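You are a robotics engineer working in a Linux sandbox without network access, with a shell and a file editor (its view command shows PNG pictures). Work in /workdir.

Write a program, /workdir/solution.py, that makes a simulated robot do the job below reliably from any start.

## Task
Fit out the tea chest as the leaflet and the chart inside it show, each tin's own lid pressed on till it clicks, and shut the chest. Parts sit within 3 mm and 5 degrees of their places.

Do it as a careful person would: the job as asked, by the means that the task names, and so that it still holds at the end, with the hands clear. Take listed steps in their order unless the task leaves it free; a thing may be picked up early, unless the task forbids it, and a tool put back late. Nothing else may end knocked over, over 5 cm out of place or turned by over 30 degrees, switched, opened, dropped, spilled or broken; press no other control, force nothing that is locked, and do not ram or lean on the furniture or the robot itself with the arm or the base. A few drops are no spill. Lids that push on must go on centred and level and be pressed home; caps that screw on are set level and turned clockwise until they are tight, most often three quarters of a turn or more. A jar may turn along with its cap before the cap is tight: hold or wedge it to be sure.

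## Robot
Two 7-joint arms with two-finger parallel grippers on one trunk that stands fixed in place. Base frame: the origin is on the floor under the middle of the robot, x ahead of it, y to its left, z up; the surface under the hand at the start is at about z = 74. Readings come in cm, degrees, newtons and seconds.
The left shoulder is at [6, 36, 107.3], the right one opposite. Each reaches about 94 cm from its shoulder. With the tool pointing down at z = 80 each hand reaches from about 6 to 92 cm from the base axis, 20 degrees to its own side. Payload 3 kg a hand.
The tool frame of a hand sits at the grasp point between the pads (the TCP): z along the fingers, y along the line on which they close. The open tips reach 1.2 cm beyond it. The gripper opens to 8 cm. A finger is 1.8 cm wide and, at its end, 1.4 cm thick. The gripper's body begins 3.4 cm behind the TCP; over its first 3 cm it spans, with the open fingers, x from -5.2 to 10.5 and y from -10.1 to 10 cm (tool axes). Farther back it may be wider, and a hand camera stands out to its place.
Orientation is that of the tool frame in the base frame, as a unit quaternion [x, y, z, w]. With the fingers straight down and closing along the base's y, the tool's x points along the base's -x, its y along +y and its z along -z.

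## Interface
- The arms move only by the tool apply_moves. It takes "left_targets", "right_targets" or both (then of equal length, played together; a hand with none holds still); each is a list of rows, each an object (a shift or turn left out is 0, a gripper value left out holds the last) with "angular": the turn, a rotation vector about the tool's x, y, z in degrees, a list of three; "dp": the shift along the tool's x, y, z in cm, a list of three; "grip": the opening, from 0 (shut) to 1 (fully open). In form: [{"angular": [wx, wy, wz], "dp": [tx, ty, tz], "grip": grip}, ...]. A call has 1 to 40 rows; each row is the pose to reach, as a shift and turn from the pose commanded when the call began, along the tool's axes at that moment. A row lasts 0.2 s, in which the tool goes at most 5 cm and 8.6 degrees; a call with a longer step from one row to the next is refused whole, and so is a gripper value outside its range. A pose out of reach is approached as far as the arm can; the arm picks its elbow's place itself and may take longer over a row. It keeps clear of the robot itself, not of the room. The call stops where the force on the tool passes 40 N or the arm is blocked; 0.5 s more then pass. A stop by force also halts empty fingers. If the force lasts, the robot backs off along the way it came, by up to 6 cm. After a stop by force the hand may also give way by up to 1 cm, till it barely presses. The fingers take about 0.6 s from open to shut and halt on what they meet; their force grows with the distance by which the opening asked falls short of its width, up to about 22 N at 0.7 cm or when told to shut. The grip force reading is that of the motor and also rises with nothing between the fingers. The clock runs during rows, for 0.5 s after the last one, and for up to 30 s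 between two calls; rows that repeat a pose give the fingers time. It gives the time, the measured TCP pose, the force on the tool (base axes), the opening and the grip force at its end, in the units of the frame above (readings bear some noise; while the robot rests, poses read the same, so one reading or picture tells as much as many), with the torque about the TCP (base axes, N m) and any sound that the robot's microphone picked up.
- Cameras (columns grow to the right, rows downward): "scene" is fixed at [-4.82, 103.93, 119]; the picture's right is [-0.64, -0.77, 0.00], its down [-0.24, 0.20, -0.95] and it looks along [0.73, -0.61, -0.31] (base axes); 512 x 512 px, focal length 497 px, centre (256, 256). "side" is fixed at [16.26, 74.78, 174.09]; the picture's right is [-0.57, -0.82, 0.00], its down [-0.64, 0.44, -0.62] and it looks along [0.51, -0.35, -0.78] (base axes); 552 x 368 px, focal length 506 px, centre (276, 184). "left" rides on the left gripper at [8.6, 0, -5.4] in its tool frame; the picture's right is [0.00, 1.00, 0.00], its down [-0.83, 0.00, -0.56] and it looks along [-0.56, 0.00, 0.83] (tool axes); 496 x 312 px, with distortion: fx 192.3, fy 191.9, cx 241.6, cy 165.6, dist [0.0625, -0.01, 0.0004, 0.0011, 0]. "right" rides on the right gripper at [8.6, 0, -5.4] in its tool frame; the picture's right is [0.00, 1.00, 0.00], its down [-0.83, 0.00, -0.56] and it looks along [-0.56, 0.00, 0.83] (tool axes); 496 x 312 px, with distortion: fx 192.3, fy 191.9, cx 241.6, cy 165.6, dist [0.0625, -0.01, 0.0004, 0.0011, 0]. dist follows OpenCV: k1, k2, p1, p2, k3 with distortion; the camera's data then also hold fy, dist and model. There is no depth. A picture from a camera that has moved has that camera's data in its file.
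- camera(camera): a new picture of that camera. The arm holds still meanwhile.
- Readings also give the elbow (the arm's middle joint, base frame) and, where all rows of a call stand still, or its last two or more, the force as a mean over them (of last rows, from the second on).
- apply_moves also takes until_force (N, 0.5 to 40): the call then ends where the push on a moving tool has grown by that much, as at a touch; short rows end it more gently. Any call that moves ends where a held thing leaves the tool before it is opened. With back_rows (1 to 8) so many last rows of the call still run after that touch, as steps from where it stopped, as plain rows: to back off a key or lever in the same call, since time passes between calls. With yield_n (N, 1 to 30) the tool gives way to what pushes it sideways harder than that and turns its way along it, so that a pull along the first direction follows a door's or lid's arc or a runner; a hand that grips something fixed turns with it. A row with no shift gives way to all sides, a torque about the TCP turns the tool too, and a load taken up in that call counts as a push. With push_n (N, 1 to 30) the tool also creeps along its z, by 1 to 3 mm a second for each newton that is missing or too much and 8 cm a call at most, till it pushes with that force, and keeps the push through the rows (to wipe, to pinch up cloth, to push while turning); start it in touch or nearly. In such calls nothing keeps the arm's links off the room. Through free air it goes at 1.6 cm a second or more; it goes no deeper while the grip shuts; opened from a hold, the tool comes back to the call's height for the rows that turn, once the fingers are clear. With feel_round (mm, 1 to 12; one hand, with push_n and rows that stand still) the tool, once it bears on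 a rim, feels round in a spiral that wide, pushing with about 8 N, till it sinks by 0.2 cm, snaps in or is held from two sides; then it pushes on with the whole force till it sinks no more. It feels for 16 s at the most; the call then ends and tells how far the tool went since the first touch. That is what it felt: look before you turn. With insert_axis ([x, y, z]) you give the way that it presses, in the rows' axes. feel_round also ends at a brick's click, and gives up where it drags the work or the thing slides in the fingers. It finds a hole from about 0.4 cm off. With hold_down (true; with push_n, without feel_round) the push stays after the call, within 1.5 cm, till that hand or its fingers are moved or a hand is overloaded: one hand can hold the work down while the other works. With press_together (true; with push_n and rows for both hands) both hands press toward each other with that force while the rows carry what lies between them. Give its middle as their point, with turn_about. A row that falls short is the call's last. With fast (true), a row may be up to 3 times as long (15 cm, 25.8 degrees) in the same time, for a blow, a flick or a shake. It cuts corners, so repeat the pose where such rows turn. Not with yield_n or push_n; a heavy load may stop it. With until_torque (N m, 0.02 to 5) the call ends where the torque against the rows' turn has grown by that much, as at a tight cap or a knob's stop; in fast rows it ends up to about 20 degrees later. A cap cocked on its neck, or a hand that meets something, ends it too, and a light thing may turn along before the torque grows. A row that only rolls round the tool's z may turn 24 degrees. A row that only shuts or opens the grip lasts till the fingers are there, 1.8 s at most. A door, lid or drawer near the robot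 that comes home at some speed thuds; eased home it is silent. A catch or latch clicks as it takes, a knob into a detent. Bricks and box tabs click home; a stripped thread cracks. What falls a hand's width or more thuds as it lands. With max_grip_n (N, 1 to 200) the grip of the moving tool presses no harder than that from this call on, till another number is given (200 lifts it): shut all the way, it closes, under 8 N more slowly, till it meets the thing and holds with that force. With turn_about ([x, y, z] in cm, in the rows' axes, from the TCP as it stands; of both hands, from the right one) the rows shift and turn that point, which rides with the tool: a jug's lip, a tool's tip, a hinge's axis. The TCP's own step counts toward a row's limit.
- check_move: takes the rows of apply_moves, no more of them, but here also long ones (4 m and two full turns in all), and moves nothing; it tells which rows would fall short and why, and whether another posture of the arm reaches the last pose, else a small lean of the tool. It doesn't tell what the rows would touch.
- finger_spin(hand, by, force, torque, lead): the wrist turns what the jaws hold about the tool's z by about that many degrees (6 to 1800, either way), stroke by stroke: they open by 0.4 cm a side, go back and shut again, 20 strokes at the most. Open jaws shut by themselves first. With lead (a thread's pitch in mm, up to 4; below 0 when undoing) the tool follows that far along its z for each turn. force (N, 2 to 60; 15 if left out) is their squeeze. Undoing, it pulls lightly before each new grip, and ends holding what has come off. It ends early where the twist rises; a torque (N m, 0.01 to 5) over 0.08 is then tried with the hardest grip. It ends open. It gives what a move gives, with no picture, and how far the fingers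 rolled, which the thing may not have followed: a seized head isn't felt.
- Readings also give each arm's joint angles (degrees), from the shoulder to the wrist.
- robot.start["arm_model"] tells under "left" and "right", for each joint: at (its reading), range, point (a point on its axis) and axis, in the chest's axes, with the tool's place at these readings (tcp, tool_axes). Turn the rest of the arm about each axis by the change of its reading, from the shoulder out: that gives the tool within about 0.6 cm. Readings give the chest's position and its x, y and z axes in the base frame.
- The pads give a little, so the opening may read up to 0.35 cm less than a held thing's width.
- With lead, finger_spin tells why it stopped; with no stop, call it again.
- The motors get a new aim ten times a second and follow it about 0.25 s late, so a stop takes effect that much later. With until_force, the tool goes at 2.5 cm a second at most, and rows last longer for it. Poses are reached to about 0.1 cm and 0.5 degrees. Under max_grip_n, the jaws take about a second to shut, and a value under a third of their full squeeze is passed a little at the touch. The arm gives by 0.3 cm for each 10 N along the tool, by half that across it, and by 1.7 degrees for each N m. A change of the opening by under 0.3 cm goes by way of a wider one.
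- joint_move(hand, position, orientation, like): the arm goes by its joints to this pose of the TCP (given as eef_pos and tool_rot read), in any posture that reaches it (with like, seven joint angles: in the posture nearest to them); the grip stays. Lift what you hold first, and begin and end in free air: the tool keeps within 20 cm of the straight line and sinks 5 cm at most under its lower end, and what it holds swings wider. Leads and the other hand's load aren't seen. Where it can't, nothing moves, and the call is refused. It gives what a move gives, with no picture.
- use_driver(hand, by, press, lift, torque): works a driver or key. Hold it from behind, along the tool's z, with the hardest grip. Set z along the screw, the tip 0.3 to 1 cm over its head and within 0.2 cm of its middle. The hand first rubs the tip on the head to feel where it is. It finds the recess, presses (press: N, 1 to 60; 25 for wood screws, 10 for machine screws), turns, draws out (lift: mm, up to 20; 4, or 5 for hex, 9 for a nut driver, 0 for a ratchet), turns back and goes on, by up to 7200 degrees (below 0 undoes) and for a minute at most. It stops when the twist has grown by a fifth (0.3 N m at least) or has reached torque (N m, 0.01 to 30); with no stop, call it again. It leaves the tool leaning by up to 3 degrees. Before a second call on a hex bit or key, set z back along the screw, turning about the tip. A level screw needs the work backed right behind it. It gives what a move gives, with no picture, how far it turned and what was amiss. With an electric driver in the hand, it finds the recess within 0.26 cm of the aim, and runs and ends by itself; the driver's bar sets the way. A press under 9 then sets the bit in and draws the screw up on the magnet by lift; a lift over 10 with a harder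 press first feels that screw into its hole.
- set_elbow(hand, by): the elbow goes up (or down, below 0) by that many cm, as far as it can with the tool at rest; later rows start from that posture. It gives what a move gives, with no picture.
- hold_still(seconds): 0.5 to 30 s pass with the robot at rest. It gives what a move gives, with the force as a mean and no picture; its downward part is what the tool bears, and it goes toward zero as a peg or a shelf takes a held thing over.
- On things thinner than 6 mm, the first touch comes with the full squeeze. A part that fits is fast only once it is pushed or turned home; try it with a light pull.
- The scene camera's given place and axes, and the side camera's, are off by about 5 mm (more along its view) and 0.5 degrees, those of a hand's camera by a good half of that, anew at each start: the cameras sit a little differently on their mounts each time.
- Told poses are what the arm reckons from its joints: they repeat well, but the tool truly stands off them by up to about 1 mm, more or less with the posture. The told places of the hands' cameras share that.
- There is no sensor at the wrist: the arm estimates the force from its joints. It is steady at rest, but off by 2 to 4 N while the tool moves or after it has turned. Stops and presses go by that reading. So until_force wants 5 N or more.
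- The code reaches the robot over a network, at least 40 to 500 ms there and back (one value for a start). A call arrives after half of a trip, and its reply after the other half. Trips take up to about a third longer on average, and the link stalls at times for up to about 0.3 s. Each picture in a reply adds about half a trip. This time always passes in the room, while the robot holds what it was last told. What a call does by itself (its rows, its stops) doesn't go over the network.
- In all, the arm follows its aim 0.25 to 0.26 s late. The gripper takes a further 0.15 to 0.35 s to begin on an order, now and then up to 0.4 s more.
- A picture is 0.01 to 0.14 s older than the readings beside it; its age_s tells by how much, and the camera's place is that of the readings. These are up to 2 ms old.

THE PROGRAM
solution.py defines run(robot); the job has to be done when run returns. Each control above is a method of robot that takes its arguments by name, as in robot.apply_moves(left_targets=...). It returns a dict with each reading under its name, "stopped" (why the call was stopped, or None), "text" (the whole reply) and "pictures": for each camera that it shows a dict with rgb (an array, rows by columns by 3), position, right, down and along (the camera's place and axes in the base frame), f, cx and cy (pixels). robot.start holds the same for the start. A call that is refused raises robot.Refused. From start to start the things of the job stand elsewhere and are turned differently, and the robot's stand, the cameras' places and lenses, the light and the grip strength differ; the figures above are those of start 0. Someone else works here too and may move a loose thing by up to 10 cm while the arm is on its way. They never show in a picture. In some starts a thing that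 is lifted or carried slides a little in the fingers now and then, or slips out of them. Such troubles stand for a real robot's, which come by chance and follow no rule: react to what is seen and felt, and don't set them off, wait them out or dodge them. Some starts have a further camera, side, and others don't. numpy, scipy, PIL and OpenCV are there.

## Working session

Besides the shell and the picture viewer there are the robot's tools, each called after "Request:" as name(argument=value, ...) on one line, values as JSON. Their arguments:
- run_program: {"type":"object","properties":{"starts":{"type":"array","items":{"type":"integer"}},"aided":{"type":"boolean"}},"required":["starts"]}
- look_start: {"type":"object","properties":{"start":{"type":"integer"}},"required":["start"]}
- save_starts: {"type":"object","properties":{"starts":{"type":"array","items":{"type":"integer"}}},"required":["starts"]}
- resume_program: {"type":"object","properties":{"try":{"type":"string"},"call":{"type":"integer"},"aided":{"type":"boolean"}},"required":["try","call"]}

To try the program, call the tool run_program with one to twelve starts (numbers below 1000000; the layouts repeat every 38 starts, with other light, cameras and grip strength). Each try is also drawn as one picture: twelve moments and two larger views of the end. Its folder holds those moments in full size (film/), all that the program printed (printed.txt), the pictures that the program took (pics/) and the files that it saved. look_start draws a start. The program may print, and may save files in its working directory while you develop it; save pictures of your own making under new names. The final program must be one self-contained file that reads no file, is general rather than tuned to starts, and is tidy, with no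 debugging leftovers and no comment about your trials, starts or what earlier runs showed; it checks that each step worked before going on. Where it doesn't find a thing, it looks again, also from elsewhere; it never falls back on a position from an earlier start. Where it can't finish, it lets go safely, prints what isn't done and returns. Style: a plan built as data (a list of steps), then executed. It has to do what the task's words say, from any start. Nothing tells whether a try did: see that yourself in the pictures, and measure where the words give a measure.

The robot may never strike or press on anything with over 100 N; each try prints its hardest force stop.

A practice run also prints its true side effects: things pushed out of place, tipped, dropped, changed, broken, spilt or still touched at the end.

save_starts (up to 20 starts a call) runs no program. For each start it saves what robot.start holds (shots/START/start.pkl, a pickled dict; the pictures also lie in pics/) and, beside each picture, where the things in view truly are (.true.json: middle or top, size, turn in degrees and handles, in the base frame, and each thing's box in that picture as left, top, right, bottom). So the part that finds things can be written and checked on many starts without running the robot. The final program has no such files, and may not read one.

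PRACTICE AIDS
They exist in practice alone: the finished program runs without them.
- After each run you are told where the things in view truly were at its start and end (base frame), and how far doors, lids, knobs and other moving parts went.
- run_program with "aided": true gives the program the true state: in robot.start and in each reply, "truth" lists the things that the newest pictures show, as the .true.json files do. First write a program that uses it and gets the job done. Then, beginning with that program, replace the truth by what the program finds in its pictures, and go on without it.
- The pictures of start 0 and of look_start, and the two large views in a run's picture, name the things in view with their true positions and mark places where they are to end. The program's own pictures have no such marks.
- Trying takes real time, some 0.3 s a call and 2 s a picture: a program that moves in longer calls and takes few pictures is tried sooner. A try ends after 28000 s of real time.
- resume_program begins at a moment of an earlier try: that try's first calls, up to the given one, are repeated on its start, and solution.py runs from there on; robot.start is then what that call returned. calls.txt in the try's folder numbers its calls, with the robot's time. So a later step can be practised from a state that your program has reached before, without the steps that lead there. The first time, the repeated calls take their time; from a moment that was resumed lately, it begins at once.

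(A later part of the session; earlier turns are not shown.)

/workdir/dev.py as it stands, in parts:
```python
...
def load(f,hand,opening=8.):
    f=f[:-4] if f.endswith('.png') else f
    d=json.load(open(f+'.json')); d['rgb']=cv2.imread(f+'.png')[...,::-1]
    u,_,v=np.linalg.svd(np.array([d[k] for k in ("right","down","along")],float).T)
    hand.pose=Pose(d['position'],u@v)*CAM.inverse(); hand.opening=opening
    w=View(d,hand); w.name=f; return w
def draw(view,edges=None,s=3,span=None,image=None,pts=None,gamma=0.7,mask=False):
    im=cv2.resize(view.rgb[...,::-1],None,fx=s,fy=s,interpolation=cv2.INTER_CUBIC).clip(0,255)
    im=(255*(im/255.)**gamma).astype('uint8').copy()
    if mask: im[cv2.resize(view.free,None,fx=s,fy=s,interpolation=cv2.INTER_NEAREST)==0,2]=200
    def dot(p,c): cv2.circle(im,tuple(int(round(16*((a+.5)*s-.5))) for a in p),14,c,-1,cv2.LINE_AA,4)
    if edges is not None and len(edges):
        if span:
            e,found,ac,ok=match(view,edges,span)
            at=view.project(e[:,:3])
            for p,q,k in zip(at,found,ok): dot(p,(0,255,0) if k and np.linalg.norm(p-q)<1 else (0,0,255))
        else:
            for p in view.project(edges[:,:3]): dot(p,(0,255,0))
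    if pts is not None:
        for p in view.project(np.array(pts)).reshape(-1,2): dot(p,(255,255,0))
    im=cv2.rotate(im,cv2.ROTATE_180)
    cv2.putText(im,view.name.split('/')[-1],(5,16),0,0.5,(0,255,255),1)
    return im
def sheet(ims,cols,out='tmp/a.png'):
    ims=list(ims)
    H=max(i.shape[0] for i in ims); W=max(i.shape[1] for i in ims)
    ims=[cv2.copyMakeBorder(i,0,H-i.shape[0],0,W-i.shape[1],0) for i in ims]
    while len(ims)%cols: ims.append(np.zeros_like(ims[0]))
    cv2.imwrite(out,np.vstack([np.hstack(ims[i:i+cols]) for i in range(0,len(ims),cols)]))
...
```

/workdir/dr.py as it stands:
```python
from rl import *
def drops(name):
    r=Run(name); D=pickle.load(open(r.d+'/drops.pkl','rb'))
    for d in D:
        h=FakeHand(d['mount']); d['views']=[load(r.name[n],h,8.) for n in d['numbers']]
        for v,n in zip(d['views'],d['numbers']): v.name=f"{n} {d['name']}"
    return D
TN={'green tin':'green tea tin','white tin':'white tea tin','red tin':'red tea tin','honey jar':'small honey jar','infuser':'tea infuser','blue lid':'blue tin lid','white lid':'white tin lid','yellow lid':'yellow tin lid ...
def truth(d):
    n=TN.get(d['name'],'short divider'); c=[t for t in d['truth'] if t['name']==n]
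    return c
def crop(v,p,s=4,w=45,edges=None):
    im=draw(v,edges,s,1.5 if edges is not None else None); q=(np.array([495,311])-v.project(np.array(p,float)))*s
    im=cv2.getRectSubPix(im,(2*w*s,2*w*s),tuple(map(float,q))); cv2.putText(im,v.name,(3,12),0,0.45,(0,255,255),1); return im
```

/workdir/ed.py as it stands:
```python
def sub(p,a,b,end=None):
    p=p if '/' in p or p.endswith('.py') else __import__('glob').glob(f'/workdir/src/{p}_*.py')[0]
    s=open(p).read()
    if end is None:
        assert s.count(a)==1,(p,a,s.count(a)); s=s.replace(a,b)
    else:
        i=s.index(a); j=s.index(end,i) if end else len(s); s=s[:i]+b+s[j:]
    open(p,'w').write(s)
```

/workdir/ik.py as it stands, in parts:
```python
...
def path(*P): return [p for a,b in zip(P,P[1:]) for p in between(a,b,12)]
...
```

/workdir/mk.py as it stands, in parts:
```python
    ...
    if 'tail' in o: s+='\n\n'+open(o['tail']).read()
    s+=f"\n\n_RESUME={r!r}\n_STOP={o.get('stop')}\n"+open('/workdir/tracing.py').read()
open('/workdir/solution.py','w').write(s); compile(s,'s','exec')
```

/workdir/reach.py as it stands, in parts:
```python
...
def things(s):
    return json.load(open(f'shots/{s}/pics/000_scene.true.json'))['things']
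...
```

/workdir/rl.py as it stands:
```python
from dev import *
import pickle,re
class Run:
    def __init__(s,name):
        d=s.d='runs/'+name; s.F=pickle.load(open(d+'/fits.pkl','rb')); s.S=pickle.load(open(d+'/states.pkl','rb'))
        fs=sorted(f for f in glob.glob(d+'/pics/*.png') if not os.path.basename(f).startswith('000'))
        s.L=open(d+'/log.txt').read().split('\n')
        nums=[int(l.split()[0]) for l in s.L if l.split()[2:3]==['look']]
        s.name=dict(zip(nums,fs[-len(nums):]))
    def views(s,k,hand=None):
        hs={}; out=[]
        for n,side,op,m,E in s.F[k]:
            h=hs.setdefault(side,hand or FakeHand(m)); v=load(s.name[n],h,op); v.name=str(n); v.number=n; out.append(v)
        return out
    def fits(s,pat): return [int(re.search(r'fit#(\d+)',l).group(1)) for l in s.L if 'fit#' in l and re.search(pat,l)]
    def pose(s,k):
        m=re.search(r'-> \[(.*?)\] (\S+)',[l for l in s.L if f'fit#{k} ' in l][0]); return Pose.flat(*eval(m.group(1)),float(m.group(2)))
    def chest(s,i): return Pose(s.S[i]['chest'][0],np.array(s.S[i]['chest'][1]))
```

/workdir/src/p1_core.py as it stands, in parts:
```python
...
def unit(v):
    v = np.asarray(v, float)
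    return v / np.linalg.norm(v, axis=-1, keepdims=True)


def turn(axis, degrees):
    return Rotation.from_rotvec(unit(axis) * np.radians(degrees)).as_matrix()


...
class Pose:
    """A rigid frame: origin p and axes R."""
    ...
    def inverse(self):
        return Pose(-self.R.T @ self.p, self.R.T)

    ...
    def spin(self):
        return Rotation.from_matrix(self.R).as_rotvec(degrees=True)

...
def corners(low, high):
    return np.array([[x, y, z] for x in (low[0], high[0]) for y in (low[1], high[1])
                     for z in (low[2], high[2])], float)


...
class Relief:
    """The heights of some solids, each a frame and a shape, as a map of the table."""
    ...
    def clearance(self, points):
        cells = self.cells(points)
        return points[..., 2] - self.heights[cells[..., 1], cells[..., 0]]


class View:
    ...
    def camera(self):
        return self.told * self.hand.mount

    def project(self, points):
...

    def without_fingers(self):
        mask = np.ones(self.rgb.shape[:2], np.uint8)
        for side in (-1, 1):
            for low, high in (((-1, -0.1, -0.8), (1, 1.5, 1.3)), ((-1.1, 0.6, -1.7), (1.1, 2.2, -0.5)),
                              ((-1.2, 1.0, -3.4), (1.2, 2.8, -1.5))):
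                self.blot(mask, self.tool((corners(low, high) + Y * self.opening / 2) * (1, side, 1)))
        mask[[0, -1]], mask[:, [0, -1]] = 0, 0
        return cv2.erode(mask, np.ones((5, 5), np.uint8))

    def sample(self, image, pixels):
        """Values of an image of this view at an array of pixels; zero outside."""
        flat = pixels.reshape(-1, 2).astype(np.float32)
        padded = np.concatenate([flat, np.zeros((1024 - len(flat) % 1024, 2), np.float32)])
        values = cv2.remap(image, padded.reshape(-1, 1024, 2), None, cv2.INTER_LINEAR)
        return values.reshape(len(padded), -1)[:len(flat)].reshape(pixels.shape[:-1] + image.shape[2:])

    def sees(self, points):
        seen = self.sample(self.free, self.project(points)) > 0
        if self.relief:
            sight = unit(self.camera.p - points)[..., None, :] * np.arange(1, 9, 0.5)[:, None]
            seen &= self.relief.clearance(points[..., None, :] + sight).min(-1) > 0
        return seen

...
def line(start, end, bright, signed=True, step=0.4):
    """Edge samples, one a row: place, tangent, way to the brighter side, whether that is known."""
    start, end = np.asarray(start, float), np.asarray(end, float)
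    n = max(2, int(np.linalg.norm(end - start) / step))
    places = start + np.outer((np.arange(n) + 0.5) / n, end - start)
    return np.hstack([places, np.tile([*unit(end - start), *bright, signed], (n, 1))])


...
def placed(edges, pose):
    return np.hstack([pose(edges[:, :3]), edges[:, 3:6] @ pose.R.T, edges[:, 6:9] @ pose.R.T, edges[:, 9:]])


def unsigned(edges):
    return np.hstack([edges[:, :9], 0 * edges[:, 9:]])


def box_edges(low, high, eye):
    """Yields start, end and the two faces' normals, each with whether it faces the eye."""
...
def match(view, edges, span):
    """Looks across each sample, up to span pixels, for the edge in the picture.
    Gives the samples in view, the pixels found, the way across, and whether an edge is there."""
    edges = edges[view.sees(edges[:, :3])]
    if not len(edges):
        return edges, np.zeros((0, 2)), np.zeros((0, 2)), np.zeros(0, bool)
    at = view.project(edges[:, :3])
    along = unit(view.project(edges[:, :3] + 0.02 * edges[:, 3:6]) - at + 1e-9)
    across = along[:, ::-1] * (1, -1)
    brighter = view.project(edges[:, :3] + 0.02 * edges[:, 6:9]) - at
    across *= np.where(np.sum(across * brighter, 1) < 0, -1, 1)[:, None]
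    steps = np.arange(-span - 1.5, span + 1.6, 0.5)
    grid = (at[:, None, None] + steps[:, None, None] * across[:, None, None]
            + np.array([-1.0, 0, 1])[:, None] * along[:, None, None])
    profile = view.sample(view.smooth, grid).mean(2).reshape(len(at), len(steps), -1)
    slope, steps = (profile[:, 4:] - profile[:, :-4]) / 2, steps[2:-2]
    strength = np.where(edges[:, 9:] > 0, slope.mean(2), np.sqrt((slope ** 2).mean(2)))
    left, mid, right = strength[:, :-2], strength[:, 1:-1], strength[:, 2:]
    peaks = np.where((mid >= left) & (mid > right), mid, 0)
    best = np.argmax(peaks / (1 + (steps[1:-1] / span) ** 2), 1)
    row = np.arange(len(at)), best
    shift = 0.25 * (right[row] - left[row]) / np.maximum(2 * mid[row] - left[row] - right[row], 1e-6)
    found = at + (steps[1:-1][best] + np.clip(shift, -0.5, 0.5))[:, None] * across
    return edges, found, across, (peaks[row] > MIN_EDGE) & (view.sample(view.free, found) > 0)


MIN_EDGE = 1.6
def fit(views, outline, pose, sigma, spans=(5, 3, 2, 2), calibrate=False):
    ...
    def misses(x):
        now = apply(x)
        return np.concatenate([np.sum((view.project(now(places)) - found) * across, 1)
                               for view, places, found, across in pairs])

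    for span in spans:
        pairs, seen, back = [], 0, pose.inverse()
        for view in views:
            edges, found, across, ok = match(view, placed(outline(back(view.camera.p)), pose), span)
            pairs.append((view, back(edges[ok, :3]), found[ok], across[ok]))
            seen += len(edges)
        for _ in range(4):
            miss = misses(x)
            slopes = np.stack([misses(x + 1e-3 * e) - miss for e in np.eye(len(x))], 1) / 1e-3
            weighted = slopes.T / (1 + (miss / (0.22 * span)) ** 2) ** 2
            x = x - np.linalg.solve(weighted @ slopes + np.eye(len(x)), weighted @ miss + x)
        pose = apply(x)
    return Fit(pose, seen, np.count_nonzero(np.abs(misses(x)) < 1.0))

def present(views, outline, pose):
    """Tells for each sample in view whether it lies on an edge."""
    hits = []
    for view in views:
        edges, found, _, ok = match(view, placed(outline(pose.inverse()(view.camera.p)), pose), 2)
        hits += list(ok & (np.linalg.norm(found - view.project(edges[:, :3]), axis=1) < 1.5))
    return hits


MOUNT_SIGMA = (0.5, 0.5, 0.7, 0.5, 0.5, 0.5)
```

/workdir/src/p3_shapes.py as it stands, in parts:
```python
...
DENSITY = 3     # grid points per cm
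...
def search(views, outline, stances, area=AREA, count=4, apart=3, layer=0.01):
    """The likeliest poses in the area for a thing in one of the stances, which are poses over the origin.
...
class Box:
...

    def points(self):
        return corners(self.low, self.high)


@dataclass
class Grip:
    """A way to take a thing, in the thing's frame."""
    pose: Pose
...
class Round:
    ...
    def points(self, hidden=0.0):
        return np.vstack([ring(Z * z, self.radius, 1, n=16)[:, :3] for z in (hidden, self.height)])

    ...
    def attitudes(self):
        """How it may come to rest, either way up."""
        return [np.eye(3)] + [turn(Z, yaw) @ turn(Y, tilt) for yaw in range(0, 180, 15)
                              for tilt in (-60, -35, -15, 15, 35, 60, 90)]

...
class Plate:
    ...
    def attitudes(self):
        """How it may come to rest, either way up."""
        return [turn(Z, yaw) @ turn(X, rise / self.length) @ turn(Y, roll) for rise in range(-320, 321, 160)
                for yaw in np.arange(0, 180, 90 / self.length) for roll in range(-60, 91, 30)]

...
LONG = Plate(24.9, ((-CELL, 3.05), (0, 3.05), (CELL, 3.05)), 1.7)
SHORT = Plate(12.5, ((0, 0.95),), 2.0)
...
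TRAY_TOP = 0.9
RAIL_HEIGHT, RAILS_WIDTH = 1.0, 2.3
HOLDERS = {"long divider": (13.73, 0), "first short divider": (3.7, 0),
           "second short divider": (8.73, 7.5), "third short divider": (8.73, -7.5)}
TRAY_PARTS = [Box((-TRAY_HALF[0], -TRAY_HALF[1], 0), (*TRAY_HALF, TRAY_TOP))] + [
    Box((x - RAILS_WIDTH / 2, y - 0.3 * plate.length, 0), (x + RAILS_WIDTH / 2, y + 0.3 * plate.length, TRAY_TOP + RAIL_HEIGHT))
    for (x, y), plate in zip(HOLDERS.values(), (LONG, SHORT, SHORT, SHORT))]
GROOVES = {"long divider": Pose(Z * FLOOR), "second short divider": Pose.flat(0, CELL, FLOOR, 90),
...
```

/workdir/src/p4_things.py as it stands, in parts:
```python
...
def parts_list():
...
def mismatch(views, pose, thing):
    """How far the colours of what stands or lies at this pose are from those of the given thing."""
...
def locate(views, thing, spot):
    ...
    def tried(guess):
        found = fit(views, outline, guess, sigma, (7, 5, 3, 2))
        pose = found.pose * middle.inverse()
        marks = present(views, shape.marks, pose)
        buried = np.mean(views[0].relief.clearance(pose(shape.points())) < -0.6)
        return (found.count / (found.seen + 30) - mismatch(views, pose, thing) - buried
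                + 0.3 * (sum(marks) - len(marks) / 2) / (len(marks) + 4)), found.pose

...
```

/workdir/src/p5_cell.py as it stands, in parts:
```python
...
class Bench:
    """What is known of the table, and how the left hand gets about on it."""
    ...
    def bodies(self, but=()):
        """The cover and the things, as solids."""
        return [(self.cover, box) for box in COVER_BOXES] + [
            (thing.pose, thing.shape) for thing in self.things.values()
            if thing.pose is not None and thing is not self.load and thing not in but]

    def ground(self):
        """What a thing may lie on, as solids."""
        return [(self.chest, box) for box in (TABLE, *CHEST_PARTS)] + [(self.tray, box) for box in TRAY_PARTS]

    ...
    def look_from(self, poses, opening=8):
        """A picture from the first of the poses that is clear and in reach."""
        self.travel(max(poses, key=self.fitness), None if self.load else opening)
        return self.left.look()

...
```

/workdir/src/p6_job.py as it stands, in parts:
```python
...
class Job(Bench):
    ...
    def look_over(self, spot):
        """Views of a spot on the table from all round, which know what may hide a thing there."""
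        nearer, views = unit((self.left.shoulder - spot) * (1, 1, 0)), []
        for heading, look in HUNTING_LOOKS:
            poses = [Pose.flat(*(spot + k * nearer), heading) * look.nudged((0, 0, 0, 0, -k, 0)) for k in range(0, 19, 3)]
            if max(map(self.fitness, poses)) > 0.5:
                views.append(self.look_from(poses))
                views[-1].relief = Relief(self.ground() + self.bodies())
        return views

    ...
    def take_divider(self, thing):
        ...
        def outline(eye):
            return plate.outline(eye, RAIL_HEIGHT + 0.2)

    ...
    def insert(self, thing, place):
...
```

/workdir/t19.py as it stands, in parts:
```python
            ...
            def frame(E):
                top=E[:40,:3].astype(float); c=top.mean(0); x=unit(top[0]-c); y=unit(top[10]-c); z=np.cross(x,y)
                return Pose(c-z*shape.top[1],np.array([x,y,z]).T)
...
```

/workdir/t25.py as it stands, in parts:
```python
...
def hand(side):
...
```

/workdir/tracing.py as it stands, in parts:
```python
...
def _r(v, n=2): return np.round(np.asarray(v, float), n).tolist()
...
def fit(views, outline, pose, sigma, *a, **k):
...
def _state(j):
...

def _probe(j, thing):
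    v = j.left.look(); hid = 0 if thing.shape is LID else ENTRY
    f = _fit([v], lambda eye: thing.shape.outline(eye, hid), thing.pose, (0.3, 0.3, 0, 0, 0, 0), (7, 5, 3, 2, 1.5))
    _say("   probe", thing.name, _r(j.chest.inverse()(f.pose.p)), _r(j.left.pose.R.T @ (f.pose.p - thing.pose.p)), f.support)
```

View /workdir/tmp/a.png

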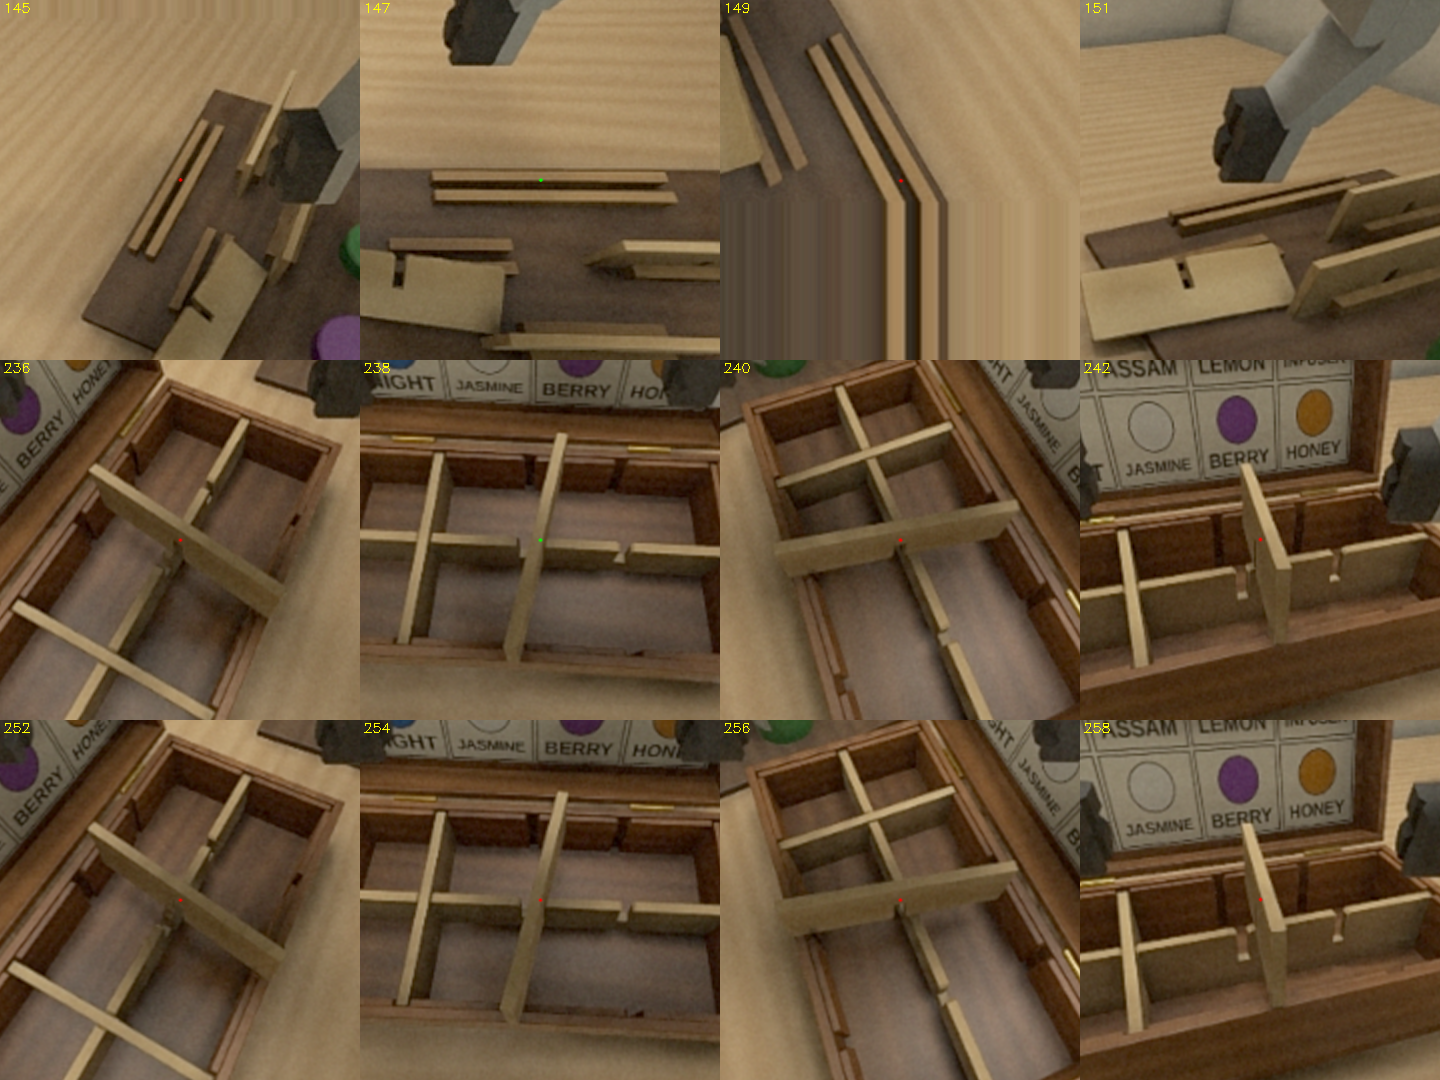

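```bash
cd /workdir && python - <<'E'
from ed import sub
sub('p3','RAIL_HEIGHT, RAILS_WIDTH = 1.0, 2.3','RAIL_HEIGHT, RAILS_WIDTH = 1.2, 2.3')
sub('p3','RAIL_HEIGHT + 0.2','RAIL_HEIGHT')
sub('p6','RAIL_HEIGHT + 0.2','RAIL_HEIGHT')
sub('p3','''    def points(self):
        return corners(self.low, self.high)
''','''    def points(self):
        return corners(self.low, self.high)

    def outline(self, eye):
        return np.vstack([line(start, end, n1 + n2, False) for start, end, ((n1, facing1), (n2, facing2))
                          in box_edges(self.low, self.high, eye) if max(facing1, facing2) > 0])
''')
sub('p1','''    def without_fingers(self):''','''    def beyond(self, solids):
        """The same view without the edges of these solids, each a frame and a shape, and what they hide."""
        view = copy.copy(self)
        view.relief, view.free = Relief(solids), self.free.copy()
        edges = np.vstack([placed(shape.outline(frame.inverse()(self.camera.p)), frame) for frame, shape in solids])
        edges = edges[view.sees(edges[:, :3])]
        for ends in np.round(view.project(edges[:, None, :3] + edges[:, None, 3:6] * [[-0.25], [0.25]])).astype(int):
            cv2.line(view.free, *ends.tolist(), 0, 3)
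        return view

    def without_fingers(self):''')
sub('p6','''                views.append(self.look_from(poses))
                views[-1].relief = Relief(self.ground() + self.bodies())
''','''                views.append(self.look_from(poses).beyond(self.ground() + self.bodies()))
''')
sub('p3','''    Box((x - RAILS_WIDTH / 2, y - 0.3 * plate.length, 0), (x + RAILS_WIDTH / 2, y + 0.3 * plate.length, TRAY_TOP + RAIL_HEIGHT))
    for (x, y), plate in zip(HOLDERS.values(), (LONG, SHORT, SHORT, SHORT))]''','''    Box((x + side - 0.4, y - 0.3 * plate.length, TRAY_TOP), (x + side + 0.4, y + 0.3 * plate.length, TRAY_TOP + RAIL_HEIGHT))
    for (x, y), plate in zip(HOLDERS.values(), (LONG, SHORT, SHORT, SHORT)) for side in (-0.75, 0.75)]''')
sub('tracing.py','''def _probe(j, thing):''','''_locate = locate; _hunts = []
def locate(views, thing, spot):
    r = _locate(views, thing, spot); m = views[0].hand.mount
    _hunts.append(dict(name=thing.name, spot=spot, numbers=[v.number for v in views], state=_state(_job[0]), mount=_r([*m.p, *m.spin()], 4), found=(r[0].p, r[0].R, r[1])))
    _pickle.dump(_hunts, open("drops.pkl", "wb")); return r

def _probe(j, thing):''')
E
python - <<'E'
import os; os.chdir('/workdir')
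import sys; sys.path.insert(0,'.')
from dr import *
for name,steps in (('026_start37',[3,4,4,4,5,5,5]),('026_start6',[3,3,3,3,3])):
    r=Run(name); H=[]; nums=[]
    for l in r.L:
        if 'look look_from<look_over' in l: nums.append(int(l.split()[0]))
        if l.startswith('   hunt'):
            st=pickle.loads(pickle.dumps(r.S[steps[len(H)]])); nm=l[8:l.index(' [')]; st['things'][nm]=(None,False); m=st['lm']
            H.append(dict(name=nm,spot=np.array(eval(l[l.index('['):l.index(']')+1])),numbers=nums,state=st,mount=[*m[0],*Pose(R=np.array(m[1])).spin()])); nums=[]
    pickle.dump(H,open(r.d+'/drops.pkl','wb'))
E
cat > hunt.py <<'E'
from dr import *
import time
from multiprocessing import Pool
SPOT={('025_start9',5):(72,36),('025_start9',9):(57,32),('025_start6',0):(70,22),('025_start6',3):(68,33),('025_start13',5):(72,38)}
P_=lambda p: None if p is None else Pose(p[0],np.array(p[1]))
def bench(st):
    b=Bench.__new__(Bench); b.things=parts_list(); b.chest=P_(st['chest']); b.tray=P_(st['tray']); b.angle=st['angle']; b.load=None
    for k,(p,f) in st['things'].items(): b.things[k].pose=P_(p); b.things[k].fitted=f
    return b
def case(s,i):
    d=drops(s)[i]; b=bench(d['state']); th=b.things[d['name']]; V=[v.beyond(b.ground()+b.bodies()) for v in d['views']]
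    return d,b,th,V,np.array([*SPOT.get((s,i),d['spot'][:2]),d['state']['chest'][0][2]])
def one(a):
    s,i=a; d,b,th,V,spot=case(s,i)
    t=time.process_time()
    P,m=locate(V,th,spot)
    c=P(Z*th.shape.height/2)
    pickle.dump((P.p,P.R),open(f'tmp/loc_{s}_{i}.pkl','wb'))
    out=f"{s} {i} {d['name']} t{time.process_time()-t:.0f} m{m:.2f} c{mismatch(V,P,th):.2f} {c.round(1)} tilt {P.tilt:.0f}"
    if 'truth' in d: out+=f" true {[(t['centre'],t['tilt']) for t in truth(d) if t['tilt'] or len(truth(d))<2][:2]}"
    v=V[1]
    return out,crop(v,c,2,80,unsigned(placed(th.shape.outline(P.inverse()(v.camera.p)),P)))
OLD=[(f'025_start{s}',i) for s in (6,9,13) for i in (0,1,2,3,5,8,9,10) if s!=13 or i<8]
if __name__=='__main__':
    cases=eval(sys.argv[1])
    with Pool(2) as p: O=p.map(one,cases,1)
    for o,_ in O: print(o)
    sheet([o[1] for o in O],6)
E
python - <<'E'
from hunt import *
ims=[]
for s,i in (('026_start37',1),('026_start37',4)):
    d,b,th,V,spot=case(s,i); ims+=[draw(v,None,1.5,mask=True) for v in V[:2]]
sheet(ims,2,'tmp/b.png')
E
time OMP_NUM_THREADS=1 python hunt.py "[('026_start37',i) for i in range(7)]+[('025_start6',0),('025_start6',3),('026_start6',0)]"
```

```text
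026_start37 0 long divider t26 m0.84 c0.05 [75.3 30.6 77.6] tilt 90
026_start37 1 second short divider t14 m0.23 c0.09 [56.1 15.2 75.2] tilt 116
026_start37 2 second short divider t14 m0.73 c0.05 [68.6  4.9 76. ] tilt 116
026_start37 3 second short divider t15 m0.71 c0.07 [68.6  4.8 76.2] tilt 112
026_start37 4 third short divider t14 m0.25 c0.07 [59.9 21.8 80.1] tilt 67
026_start37 5 third short divider t15 m0.40 c0.06 [81.  44.3 74.9] tilt 56
026_start37 6 third short divider t15 m0.36 c0.08 [61.3 49.4 82.2] tilt 79
025_start6 0 first short divider t13 m0.39 c0.06 [55.8 28.2 75.4] tilt 66 true [([69.6, 22.6, 79.4], 26)]
025_start6 3 green tin t7 m0.45 c0.16 [66.7 31.  78.2] tilt 11 true [([66.4, 31.3, 78.1], 0)]
026_start6 0 long divider t27 m0.51 c0.06 [ 74.2 -13.8  78.3] tilt 121
real	1m34.887s
user	2m43.552s
sys	0m0.571s
```

View /workdir/tmp/b.png

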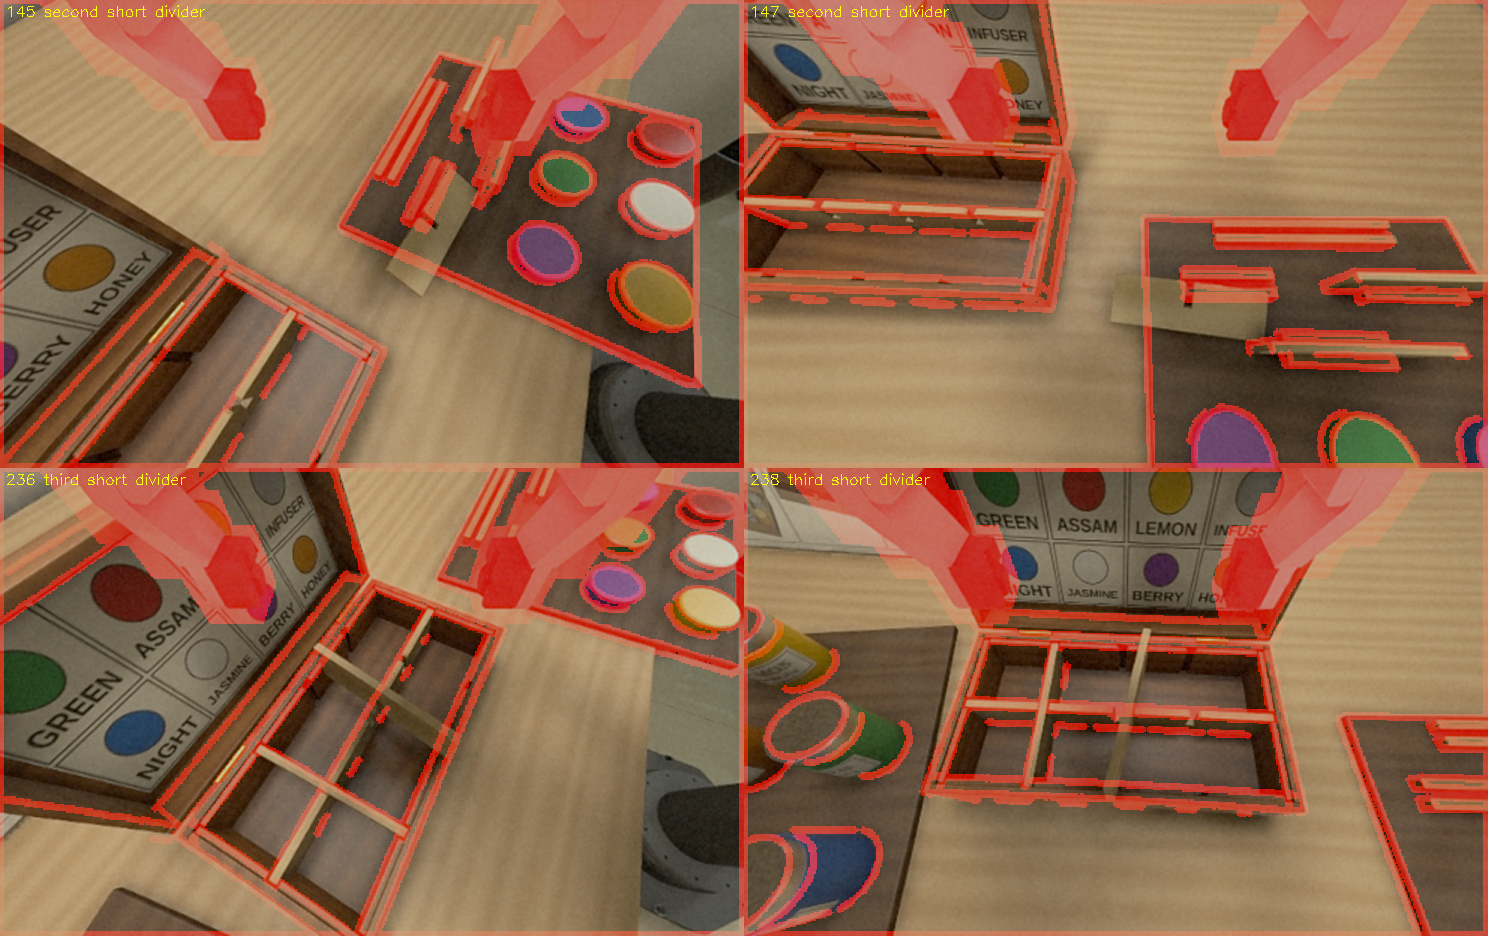

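```bash
cd /workdir && cat > t26.py <<'E'
from hunt import *
import dev
TR={('025_start6',0):(69.6,22.6,79.4),('025_start6',1):(65.9,-.9,76.4),('025_start9',0):(64.2,-7.4,76.4),('025_start9',1):(74.4,8.5,75),('025_start13',0):(64.6,-9.7,76.1),('025_start13',1):(64.1,-1.8,76.2),
('026_start37',1):(68.6,4.9,76.1),('026_start37',2):(68.6,4.9,76.1),('026_start37',4):(75.6,28.5,81.1),('026_start37',5):(75.6,28.5,81.1),('026_start37',6):(75.6,28.5,81.1),('026_start6',0):(71,-8.2,76.4),
('025_start6',3):(66.4,31.3,78.1),('025_start9',3):(70.6,45.7,77.9),('025_start9',5):(70.4,31.4,77.4),('025_start13',5):(73.7,35.5,77.4),('025_start9',8):(62.4,15.4,74.6),('025_start9',9):(55.6,34.2,74.8),('025_start9',10):(65.3,16.8,75.5)}
def make(sat,thin,hp,w0,pw):
    def edge_field(views, z, low, high):
        xs, ys = (np.arange(a, b, 1 / DENSITY) for a, b in zip(low, high))
        grid = np.stack([*np.meshgrid(xs, ys, indexing="ij"), np.full((len(xs), len(ys)), z)], -1)
        total, weight = 0, w0
        for view in views:
            pixels = view.project(grid)
            plane = view.sample(view.smooth, pixels)
            if pw: plane=100*np.log(plane+15)
            plane = cv2.GaussianBlur(plane, (0, 0), 0.6)
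            dx, dy = np.gradient(plane, axis=(0, 1))
            slope = dx + 1j * dy
            seen = cv2.erode(view.sample(view.free, pixels), np.ones((3, 3), np.uint8))
            seen *= view.relief.clearance(grid) > 0.25
            near = seen * np.clip(unit(view.camera.p - grid)[..., 2], 0, 1) ** 2
            st=(np.abs(slope) ** 2).sum(2)
            if thin: st = cv2.dilate(st, np.ones((3, 3), np.uint8))
            f=(slope ** 2).sum(2) / (st + sat)
            if hp: f=f-(cv2.blur(f.real*seen,(hp,hp))+1j*cv2.blur(f.imag*seen,(hp,hp)))/(cv2.blur(seen*1.,(hp,hp))+.01)
            total = total + near * f
            weight = weight + near
        return (total / weight).astype(np.complex64)
    return edge_field
def rank(a):
    (s,i),var=a; d,b,th,V,spot=case(s,i)
    if not var[0]:
        for v,w in zip(V,d['views']): v.free=w.free
    dev.edge_field=make(*var[1:])
    shape, middle = th.shape, Pose(Z * th.shape.height / 2)
    outline=lambda eye: placed(unsigned(shape.outline(middle(eye))), middle.inverse())
    stances=[]
    for attitude in shape.attitudes():
        depth = (middle.inverse()(shape.points()) @ attitude[2]).max()
        stances += [Pose(Z * (spot[2] + z), attitude) for z in np.arange(depth, 10)]
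    G = search(V, lambda eye: outline(eye)[::2], stances, spot[:2] + [[-12], [12]], 300, 1, 0.5)
    return next((k for k,g in enumerate(G) if np.linalg.norm((g.p-TR[s,i])/(1.5,1.5,1.5))<1.2),999)
if __name__=='__main__':
  with Pool(2) as p:
    for var in eval(sys.argv[1]): print(var,p.map(rank,[(c,var) for c in TR],1),flush=True)
E
time OMP_NUM_THREADS=1 python t26.py "[(1,80,1,0,.5,0),(1,80,0,9,.5,0),(0,80,0,9,.5,0),(1,300,0,9,.5,1),(1,300,0,9,1.5,1),(1,300,1,9,1.5,1)]"
```

```text
(1, 80, 1, 0, 0.5, 0) [42, 0, 0, 0, 2, 4, 16, 0, 77, 41, 122, 123, 0, 0, 13, 13, 999, 0, 0]
(1, 80, 0, 9, 0.5, 0) [1, 0, 0, 0, 3, 0, 2, 2, 8, 9, 21, 0, 0, 3, 7, 4, 999, 0, 1]
(0, 80, 0, 9, 0.5, 0) [3, 0, 0, 1, 7, 0, 0, 0, 7, 0, 12, 0, 0, 2, 3, 3, 999, 0, 0]
(1, 300, 0, 9, 0.5, 1) [0, 0, 0, 0, 2, 4, 1, 2, 29, 33, 49, 0, 0, 1, 6, 1, 999, 0, 0]
(1, 300, 0, 9, 1.5, 1) [0, 0, 0, 0, 0, 3, 1, 2, 23, 36, 35, 0, 0, 2, 4, 3, 999, 0, 0]
(1, 300, 1, 9, 1.5, 1) [1, 0, 0, 0, 0, 8, 0, 0, 45, 18, 138, 0, 0, 2, 12, 11, 999, 0, 0]
real	4m39.383s
user	8m48.235s
sys	0m2.844s
```

```bash
cd /workdir && python - <<'E'
from ed import sub
sub('p1','from scipy.optimize','from scipy.ndimage import uniform_filter\nfrom scipy.optimize')
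sub('p3','''        strongest = cv2.dilate((np.abs(slope) ** 2).sum(2), np.ones((3, 3), np.uint8))
        total = total + near * (slope ** 2).sum(2) / (strongest + 80)
''','''        edges = seen * (slope ** 2).sum(2) / ((np.abs(slope) ** 2).sum(2) + 80)
        grain = uniform_filter(edges, 3 * DENSITY) / (uniform_filter(1.0 * seen, 3 * DENSITY) + 0.01)
        total = total + near * (edges - grain)
''')
sub('p3','''        ways = -(edges[:, 3] - 1j * edges[:, 4]) ** 2
        ways -= 0.7 * ways.mean()
        ways = (ways / np.abs(ways).sum()).tolist()
''','''        ways = (-(edges[:, 3] - 1j * edges[:, 4]) ** 2 / len(edges)).tolist()
''')
E
time OMP_NUM_THREADS=1 python t26.py "[(1,80,0,9,.5,0)]"; time OMP_NUM_THREADS=1 python hunt.py "[('026_start37',i) for i in range(7)]+[('026_start6',0)]+OLD"
```

```text
(1, 80, 0, 9, 0.5, 0) [1, 0, 0, 0, 3, 0, 2, 1, 2, 10, 2, 0, 0, 1, 8, 3, 999, 0, 1]
026_start37 0 long divider t30 m0.84 c0.05 [75.3 30.6 77.6] tilt 89
026_start37 1 second short divider t16 m0.68 c0.09 [68.6  4.9 76.2] tilt 113
026_start37 2 second short divider t16 m0.73 c0.05 [68.6  4.9 76. ] tilt 115
026_start37 3 second short divider t16 m0.70 c0.07 [68.6  4.8 76.1] tilt 119
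026_start37 4 third short divider t16 m0.43 c0.07 [83.6 44.9 74.4] tilt 91
026_start37 5 third short divider t17 m0.40 c0.06 [81.  44.3 74.9] tilt 56
026_start37 6 third short divider t16 m0.34 c0.09 [60.8 43.8 81.3] tilt 58
026_start6 0 long divider t30 m0.44 c0.05 [73.2 -7.6 82.4] tilt 147
025_start6 0 first short divider t16 m0.40 c0.08 [72.  14.8 76.6] tilt 175 true [([69.6, 22.6, 79.4], 26)]
025_start6 1 second short divider t17 m0.86 c0.04 [65.9 -0.9 76.4] tilt 91 true [([65.9, -0.9, 76.4], 90), ([69.6, 22.6, 79.4], 26)]
025_start6 2 long divider t31 m0.52 c0.07 [65.8 -7.1 76.4] tilt 90 true [([70.0, 0.7, 76.3], 54)]
025_start6 3 green tin t9 m0.56 c0.17 [66.4 31.3 78.2] tilt 1 true [([66.4, 31.3, 78.1], 0)]
025_start6 5 honey jar t9 m0.62 c0.08 [71.1 47.7 78. ] tilt 0 true [([71.1, 47.7, 78.1], 0)]
025_start6 8 blue lid t8 m0.66 c0.10 [ 56.8 -17.5  75.5] tilt 0 true []
025_start6 9 white lid t8 m0.71 c0.04 [56.8 13.9 74.4] tilt 176 true []
025_start6 10 yellow lid t8 m0.77 c0.04 [48.2  1.  75.5] tilt 0 true [([48.2, 0.9, 75.6], 0)]
025_start9 0 first short divider t17 m0.91 c0.06 [64.3 -7.4 76.4] tilt 91 true [([64.2, -7.4, 76.4], 90)]
025_start9 1 second short divider t17 m0.80 c0.03 [74.6  8.5 74.9] tilt 98 true [([74.4, 8.5, 75.0], 96), ([64.2, -7.4, 76.4], 90)]
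025_start9 2 long divider t31 m0.64 c0.09 [76.4 -4.  76. ] tilt 114 true [([76.3, -4.0, 76.1], 112)]
025_start9 3 green tin t9 m0.39 c0.09 [71.  45.2 78.1] tilt 8 true [([70.6, 45.7, 77.9], 14)]
025_start9 5 honey jar t9 m0.63 c0.11 [70.4 31.6 77.5] tilt 88 true [([70.4, 31.4, 77.4], 90)]
025_start9 8 blue lid t8 m0.82 c0.11 [62.4 15.4 74.6] tilt 180 true []
025_start9 9 white lid t8 m0.67 c0.06 [55.6 34.2 74.8] tilt 178 true []
025_start9 10 yellow lid t9 m0.69 c0.14 [65.4 16.7 75.5] tilt 19 true [([65.3, 16.8, 75.5], 20)]
025_start13 0 first short divider t17 m0.64 c0.13 [64.8 -9.7 76.2] tilt 118 true [([64.6, -9.7, 76.1], 119)]
025_start13 1 second short divider t17 m0.73 c0.04 [64.2 -1.9 76.4] tilt 74 true [([64.1, -1.8, 76.2], 74), ([64.8, -9.7, 76.5], 106)]
025_start13 2 long divider t31 m0.60 c0.21 [70.4 -7.9 76.9] tilt 0 true [([70.2, -7.9, 76.9], 0)]
025_start13 3 green tin t9 m0.41 c0.23 [72.2 48.2 78.1] tilt 179 true [([72.1, 48.2, 78.0], 180)]
025_start13 5 honey jar t9 m0.61 c0.11 [73.7 35.6 77.5] tilt 88 true [([73.7, 35.5, 77.4], 90)]
real	0m49.995s
user	1m35.029s
sys	0m0.831s

real	4m4.583s
user	7m49.793s
sys	0m1.362s
```

```bash
cd /workdir && python - <<'E'
from ed import sub
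sub('p1','''the way across, and whether an edge is there."""''','''the way across, and how strong the edge is."""''')
sub('p1','''np.zeros((0, 2)), np.zeros(0, bool)''','''np.zeros((0, 2)), np.zeros(0)''')
sub('p1','''(peaks[row] > MIN_EDGE) & (view.sample(view.free, found) > 0)''','''peaks[row] * view.sample(view.free, found)''')
sub('p1','''            edges, found, across, ok = match(view, placed(outline(back(view.camera.p)), pose), span)
''','''            edges, found, across, strength = match(view, placed(outline(back(view.camera.p)), pose), span)
            ok = strength > MIN_EDGE
''')
sub('p1','''def present(views, outline, pose):''','''def evidence(views, outline, pose):
    """For each sample in view, the strength of the edge that it lies on."""
    hits = []
    for view in views:
        edges, found, _, strength = match(view, placed(outline(pose.inverse()(view.camera.p)), pose), 2)
        hits += list(strength * (np.linalg.norm(found - view.project(edges[:, :3]), axis=1) < 1.2))
    return np.array(hits)


''','MOUNT_SIGMA = (')
sub('p4','marks = present(views, shape.marks, pose)','marks = evidence(views, shape.marks, pose) > MIN_EDGE')
sub('dev.py','e,found,ac,ok=match(view,edges,span)','e,found,ac,ok=match(view,edges,span); ok=ok>MIN_EDGE')
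E
cat > t27.py <<'E'
from t26 import *
TR.update({('025_start6',2):(70,.7,76.3),('025_start13',3):(72.1,48.2,78),('025_start6',9):(56.7,13.9,74.7),('025_start13',2):(70.2,-7.9,76.9)})
def run1(c):
    d,b,th,V,spot=case(*c); f0=dev.fit; L=[]
    def f(views,outline,pose,*a):
        r=f0(views,outline,pose,*a); P=r.pose*Pose(-Z*th.shape.height/2)
        L.append(dict(g=pose.p,p=r.pose.p,tilt=r.pose.tilt,count=r.count,seen=r.seen,ev=evidence(V,outline,r.pose),mm=mismatch(V,P,th),marks=evidence(V,th.shape.marks,P),cl=V[0].relief.clearance(P(th.shape.points())))); return r
    dev.fit=f; locate(V,th,spot); dev.fit=f0
    return L
if __name__=='__main__':
    with Pool(2) as p: R=dict(zip(TR,p.map(run1,list(TR),1)))
    pickle.dump((TR,R),open('tmp/tries.pkl','wb'))
E
time OMP_NUM_THREADS=1 python t27.py; cat > t28.py <<'E'
import pickle,numpy as np
TR,R=pickle.load(open('tmp/tries.pkl','rb'))
def m(t,k,n0=30):
    mk=t['marks']>1.6
    e=t['count']/(t['seen']+n0) if k==0 else np.tanh(t['ev']/k).sum()/(len(t['ev'])+n0) if k>0 else (t['ev']**2/(t['ev']**2+k*k)).sum()/(len(t['ev'])+n0)
    return e-t['mm']-np.mean(t['cl']<-.6)+.3*(mk.sum()-len(mk)/2)/(len(mk)+4)
for c,L in R.items():
    out=[]
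    for k in (0,5,10,-4,-7):
        d=np.array([np.linalg.norm(t['p']-TR[c]) for t in L]); M=np.array([m(t,k) for t in L])
        out.append(f"{M[d<0.7].max(initial=-1):.2f}/{M[:120][d[:120]<2.5].max(initial=-1):.2f}/{M[d>2.5].max():.2f}")
    print(c,' | '.join(out))
E
python t28.py
```

```text
('025_start6', 0) 0.14/0.14/0.40 | 0.13/0.13/0.33 | 0.07/0.07/0.19 | 0.08/0.08/0.25 | 0.02/0.02/0.13
('025_start6', 1) 0.83/0.82/0.35 | 0.87/0.84/0.36 | 0.86/0.83/0.31 | 0.86/0.82/0.31 | 0.82/0.79/0.27
('025_start9', 0) 0.91/0.91/0.32 | 0.90/0.90/0.28 | 0.88/0.88/0.23 | 0.88/0.88/0.23 | 0.83/0.83/0.19
('025_start9', 1) 0.79/0.79/0.69 | 0.76/0.75/0.70 | 0.65/0.65/0.68 | 0.69/0.69/0.68 | 0.59/0.58/0.63
('025_start13', 0) 0.64/0.64/0.28 | 0.64/0.64/0.25 | 0.59/0.59/0.20 | 0.60/0.60/0.20 | 0.53/0.53/0.16
('025_start13', 1) 0.73/0.55/0.39 | 0.71/0.58/0.42 | 0.65/0.54/0.38 | 0.67/0.55/0.38 | 0.60/0.50/0.35
('026_start37', 1) 0.68/0.64/0.28 | 0.69/0.62/0.26 | 0.61/0.54/0.18 | 0.64/0.56/0.19 | 0.54/0.48/0.13
('026_start37', 2) 0.73/0.72/0.38 | 0.71/0.67/0.35 | 0.63/0.59/0.28 | 0.66/0.62/0.29 | 0.58/0.53/0.22
('026_start37', 4) -1.00/-1.00/0.47 | -1.00/-1.00/0.45 | -1.00/-1.00/0.42 | -1.00/-1.00/0.42 | -1.00/-1.00/0.38
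('026_start37', 5) 0.38/0.38/0.40 | 0.32/0.32/0.33 | 0.20/0.20/0.27 | 0.24/0.24/0.28 | 0.13/0.13/0.21
('026_start37', 6) -1.00/-1.00/0.34 | -1.00/-1.00/0.30 | -1.00/-1.00/0.28 | -1.00/-1.00/0.27 | -1.00/-1.00/0.25
('026_start6', 0) -1.00/0.19/0.44 | -1.00/0.16/0.33 | -1.00/0.12/0.19 | -1.00/0.12/0.23 | -1.00/0.07/0.12
('025_start6', 3) 0.56/0.53/-0.09 | 0.56/0.56/-0.10 | 0.46/0.46/-0.16 | 0.50/0.50/-0.15 | 0.40/0.40/-0.20
('025_start9', 3) 0.38/0.39/-0.04 | 0.41/0.43/-0.05 | 0.36/0.37/-0.12 | 0.38/0.40/-0.10 | 0.32/0.33/-0.16
('025_start9', 5) 0.63/0.37/0.12 | 0.56/0.33/0.12 | 0.41/0.24/0.05 | 0.48/0.27/0.07 | 0.34/0.18/0.01
('025_start13', 5) 0.61/0.58/0.16 | 0.60/0.58/0.15 | 0.47/0.46/0.08 | 0.52/0.51/0.10 | 0.40/0.39/0.05
('025_start9', 8) 0.81/0.77/-0.17 | 0.84/0.81/-0.18 | 0.79/0.76/-0.22 | 0.80/0.77/-0.21 | 0.73/0.70/-0.24
('025_start9', 9) 0.65/0.65/0.48 | 0.68/0.68/0.48 | 0.63/0.63/0.41 | 0.64/0.64/0.44 | 0.58/0.58/0.35
('025_start9', 10) 0.69/0.53/0.22 | 0.69/0.55/0.17 | 0.60/0.45/0.11 | 0.64/0.50/0.12 | 0.53/0.39/0.07
('025_start6', 2) 0.48/0.48/0.50 | 0.51/0.51/0.50 | 0.46/0.46/0.46 | 0.48/0.48/0.46 | 0.42/0.42/0.42
('025_start13', 3) 0.41/0.41/0.14 | 0.36/0.35/0.15 | 0.21/0.20/0.09 | 0.28/0.27/0.10 | 0.15/0.15/0.06
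('025_start6', 9) 0.68/0.59/0.18 | 0.73/0.67/0.13 | 0.71/0.66/0.06 | 0.71/0.66/0.07 | 0.68/0.63/0.01
('025_start13', 2) 0.58/0.55/0.40 | 0.50/0.49/0.41 | 0.39/0.39/0.37 | 0.43/0.43/0.38 | 0.33/0.32/0.34
real	3m15.981s
user	6m3.433s
sys	0m1.320s
```

```bash
cd /workdir && cat > t29.py <<'E'
from t26 import *
TRU,R=pickle.load(open('tmp/tries.pkl','rb'))
ims=[]
for c,att in ((('026_start37',4),turn(Z,77)),(('025_start6',0),turn(Z,107)@turn(X,26)),(('026_start6',0),turn(Y,90))):
    print(c,[(k,t['g'].round(1).tolist(),t['p'].round(1).tolist(),round(t['tilt'])) for k,t in enumerate(R[c][:120]) if np.linalg.norm(t['g']-TRU[c])<2.2][:6])
    d,b,th,V,spot=case(*c); shape=th.shape; middle=Pose(Z*2)
    outline=lambda eye: placed(unsigned(shape.outline(middle(eye))), middle.inverse())
    for spans in ((7,5,3,2),(4,3,2)):
        r=fit(V,outline,Pose(TRU[c],att),(.7,.7,.7,10,10,10),spans); P=r.pose*middle.inverse(); ev=evidence(V,outline,r.pose)
        print('  from truth',r.pose.p.round(1),round(r.pose.tilt),r.count,r.seen,np.tanh(ev/5).sum()/(len(ev)+30),mismatch(V,P,th),np.mean(V[0].relief.clearance(P(shape.points()))<-.6))
    ims+=[crop(v,r.pose.p,2,90,unsigned(placed(shape.outline(P.inverse()(v.camera.p)),P))) for v in V]
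sheet(ims,4)
E
python t29.py
```

```text
('026_start37', 4) []
  from truth [75.5 28.5 81.2] 4 225 264 0.6608364 0.3 0.0
  from truth [75.5 28.5 81.2] 4 222 262 0.6586664 0.3 0.0
('025_start6', 0) [(44, [69.3, 23.3, 78.3], [69.0, 23.3, 78.6], 12), (45, [69.3, 23.3, 78.3], [69.0, 23.3, 78.6], 168), (108, [70.0, 22.7, 78.5], [69.9, 22.3, 79.1], 24), (109, [70.0, 22.7, 78.5], [69.9, 22.3, 79.1], 156)]
  from truth [69.6 22.6 79.4] 27 262 296 0.77562326 0.2858757133429236 0.0
  from truth [69.6 22.6 79.4] 27 146 301 0.44083998 0.25859881110411426 0.0
('026_start6', 0) [(36, [70.7, -8.0, 77.7], [70.5, -8.2, 77.5], 94), (37, [70.7, -8.0, 77.7], [70.5, -8.2, 77.6], 88), (102, [69.3, -8.0, 77.6], [69.3, -8.0, 77.6], 59), (103, [69.3, -8.0, 77.6], [69.3, -7.9, 77.6], 121)]
  from truth [70.9 -8.2 76.4] 91 126 205 0.55825776 0.04678731720915467 0.30952380952380953
  from truth [70.9 -8.3 76.5] 90 125 204 0.5555305 0.04490625561936772 0.30952380952380953
```

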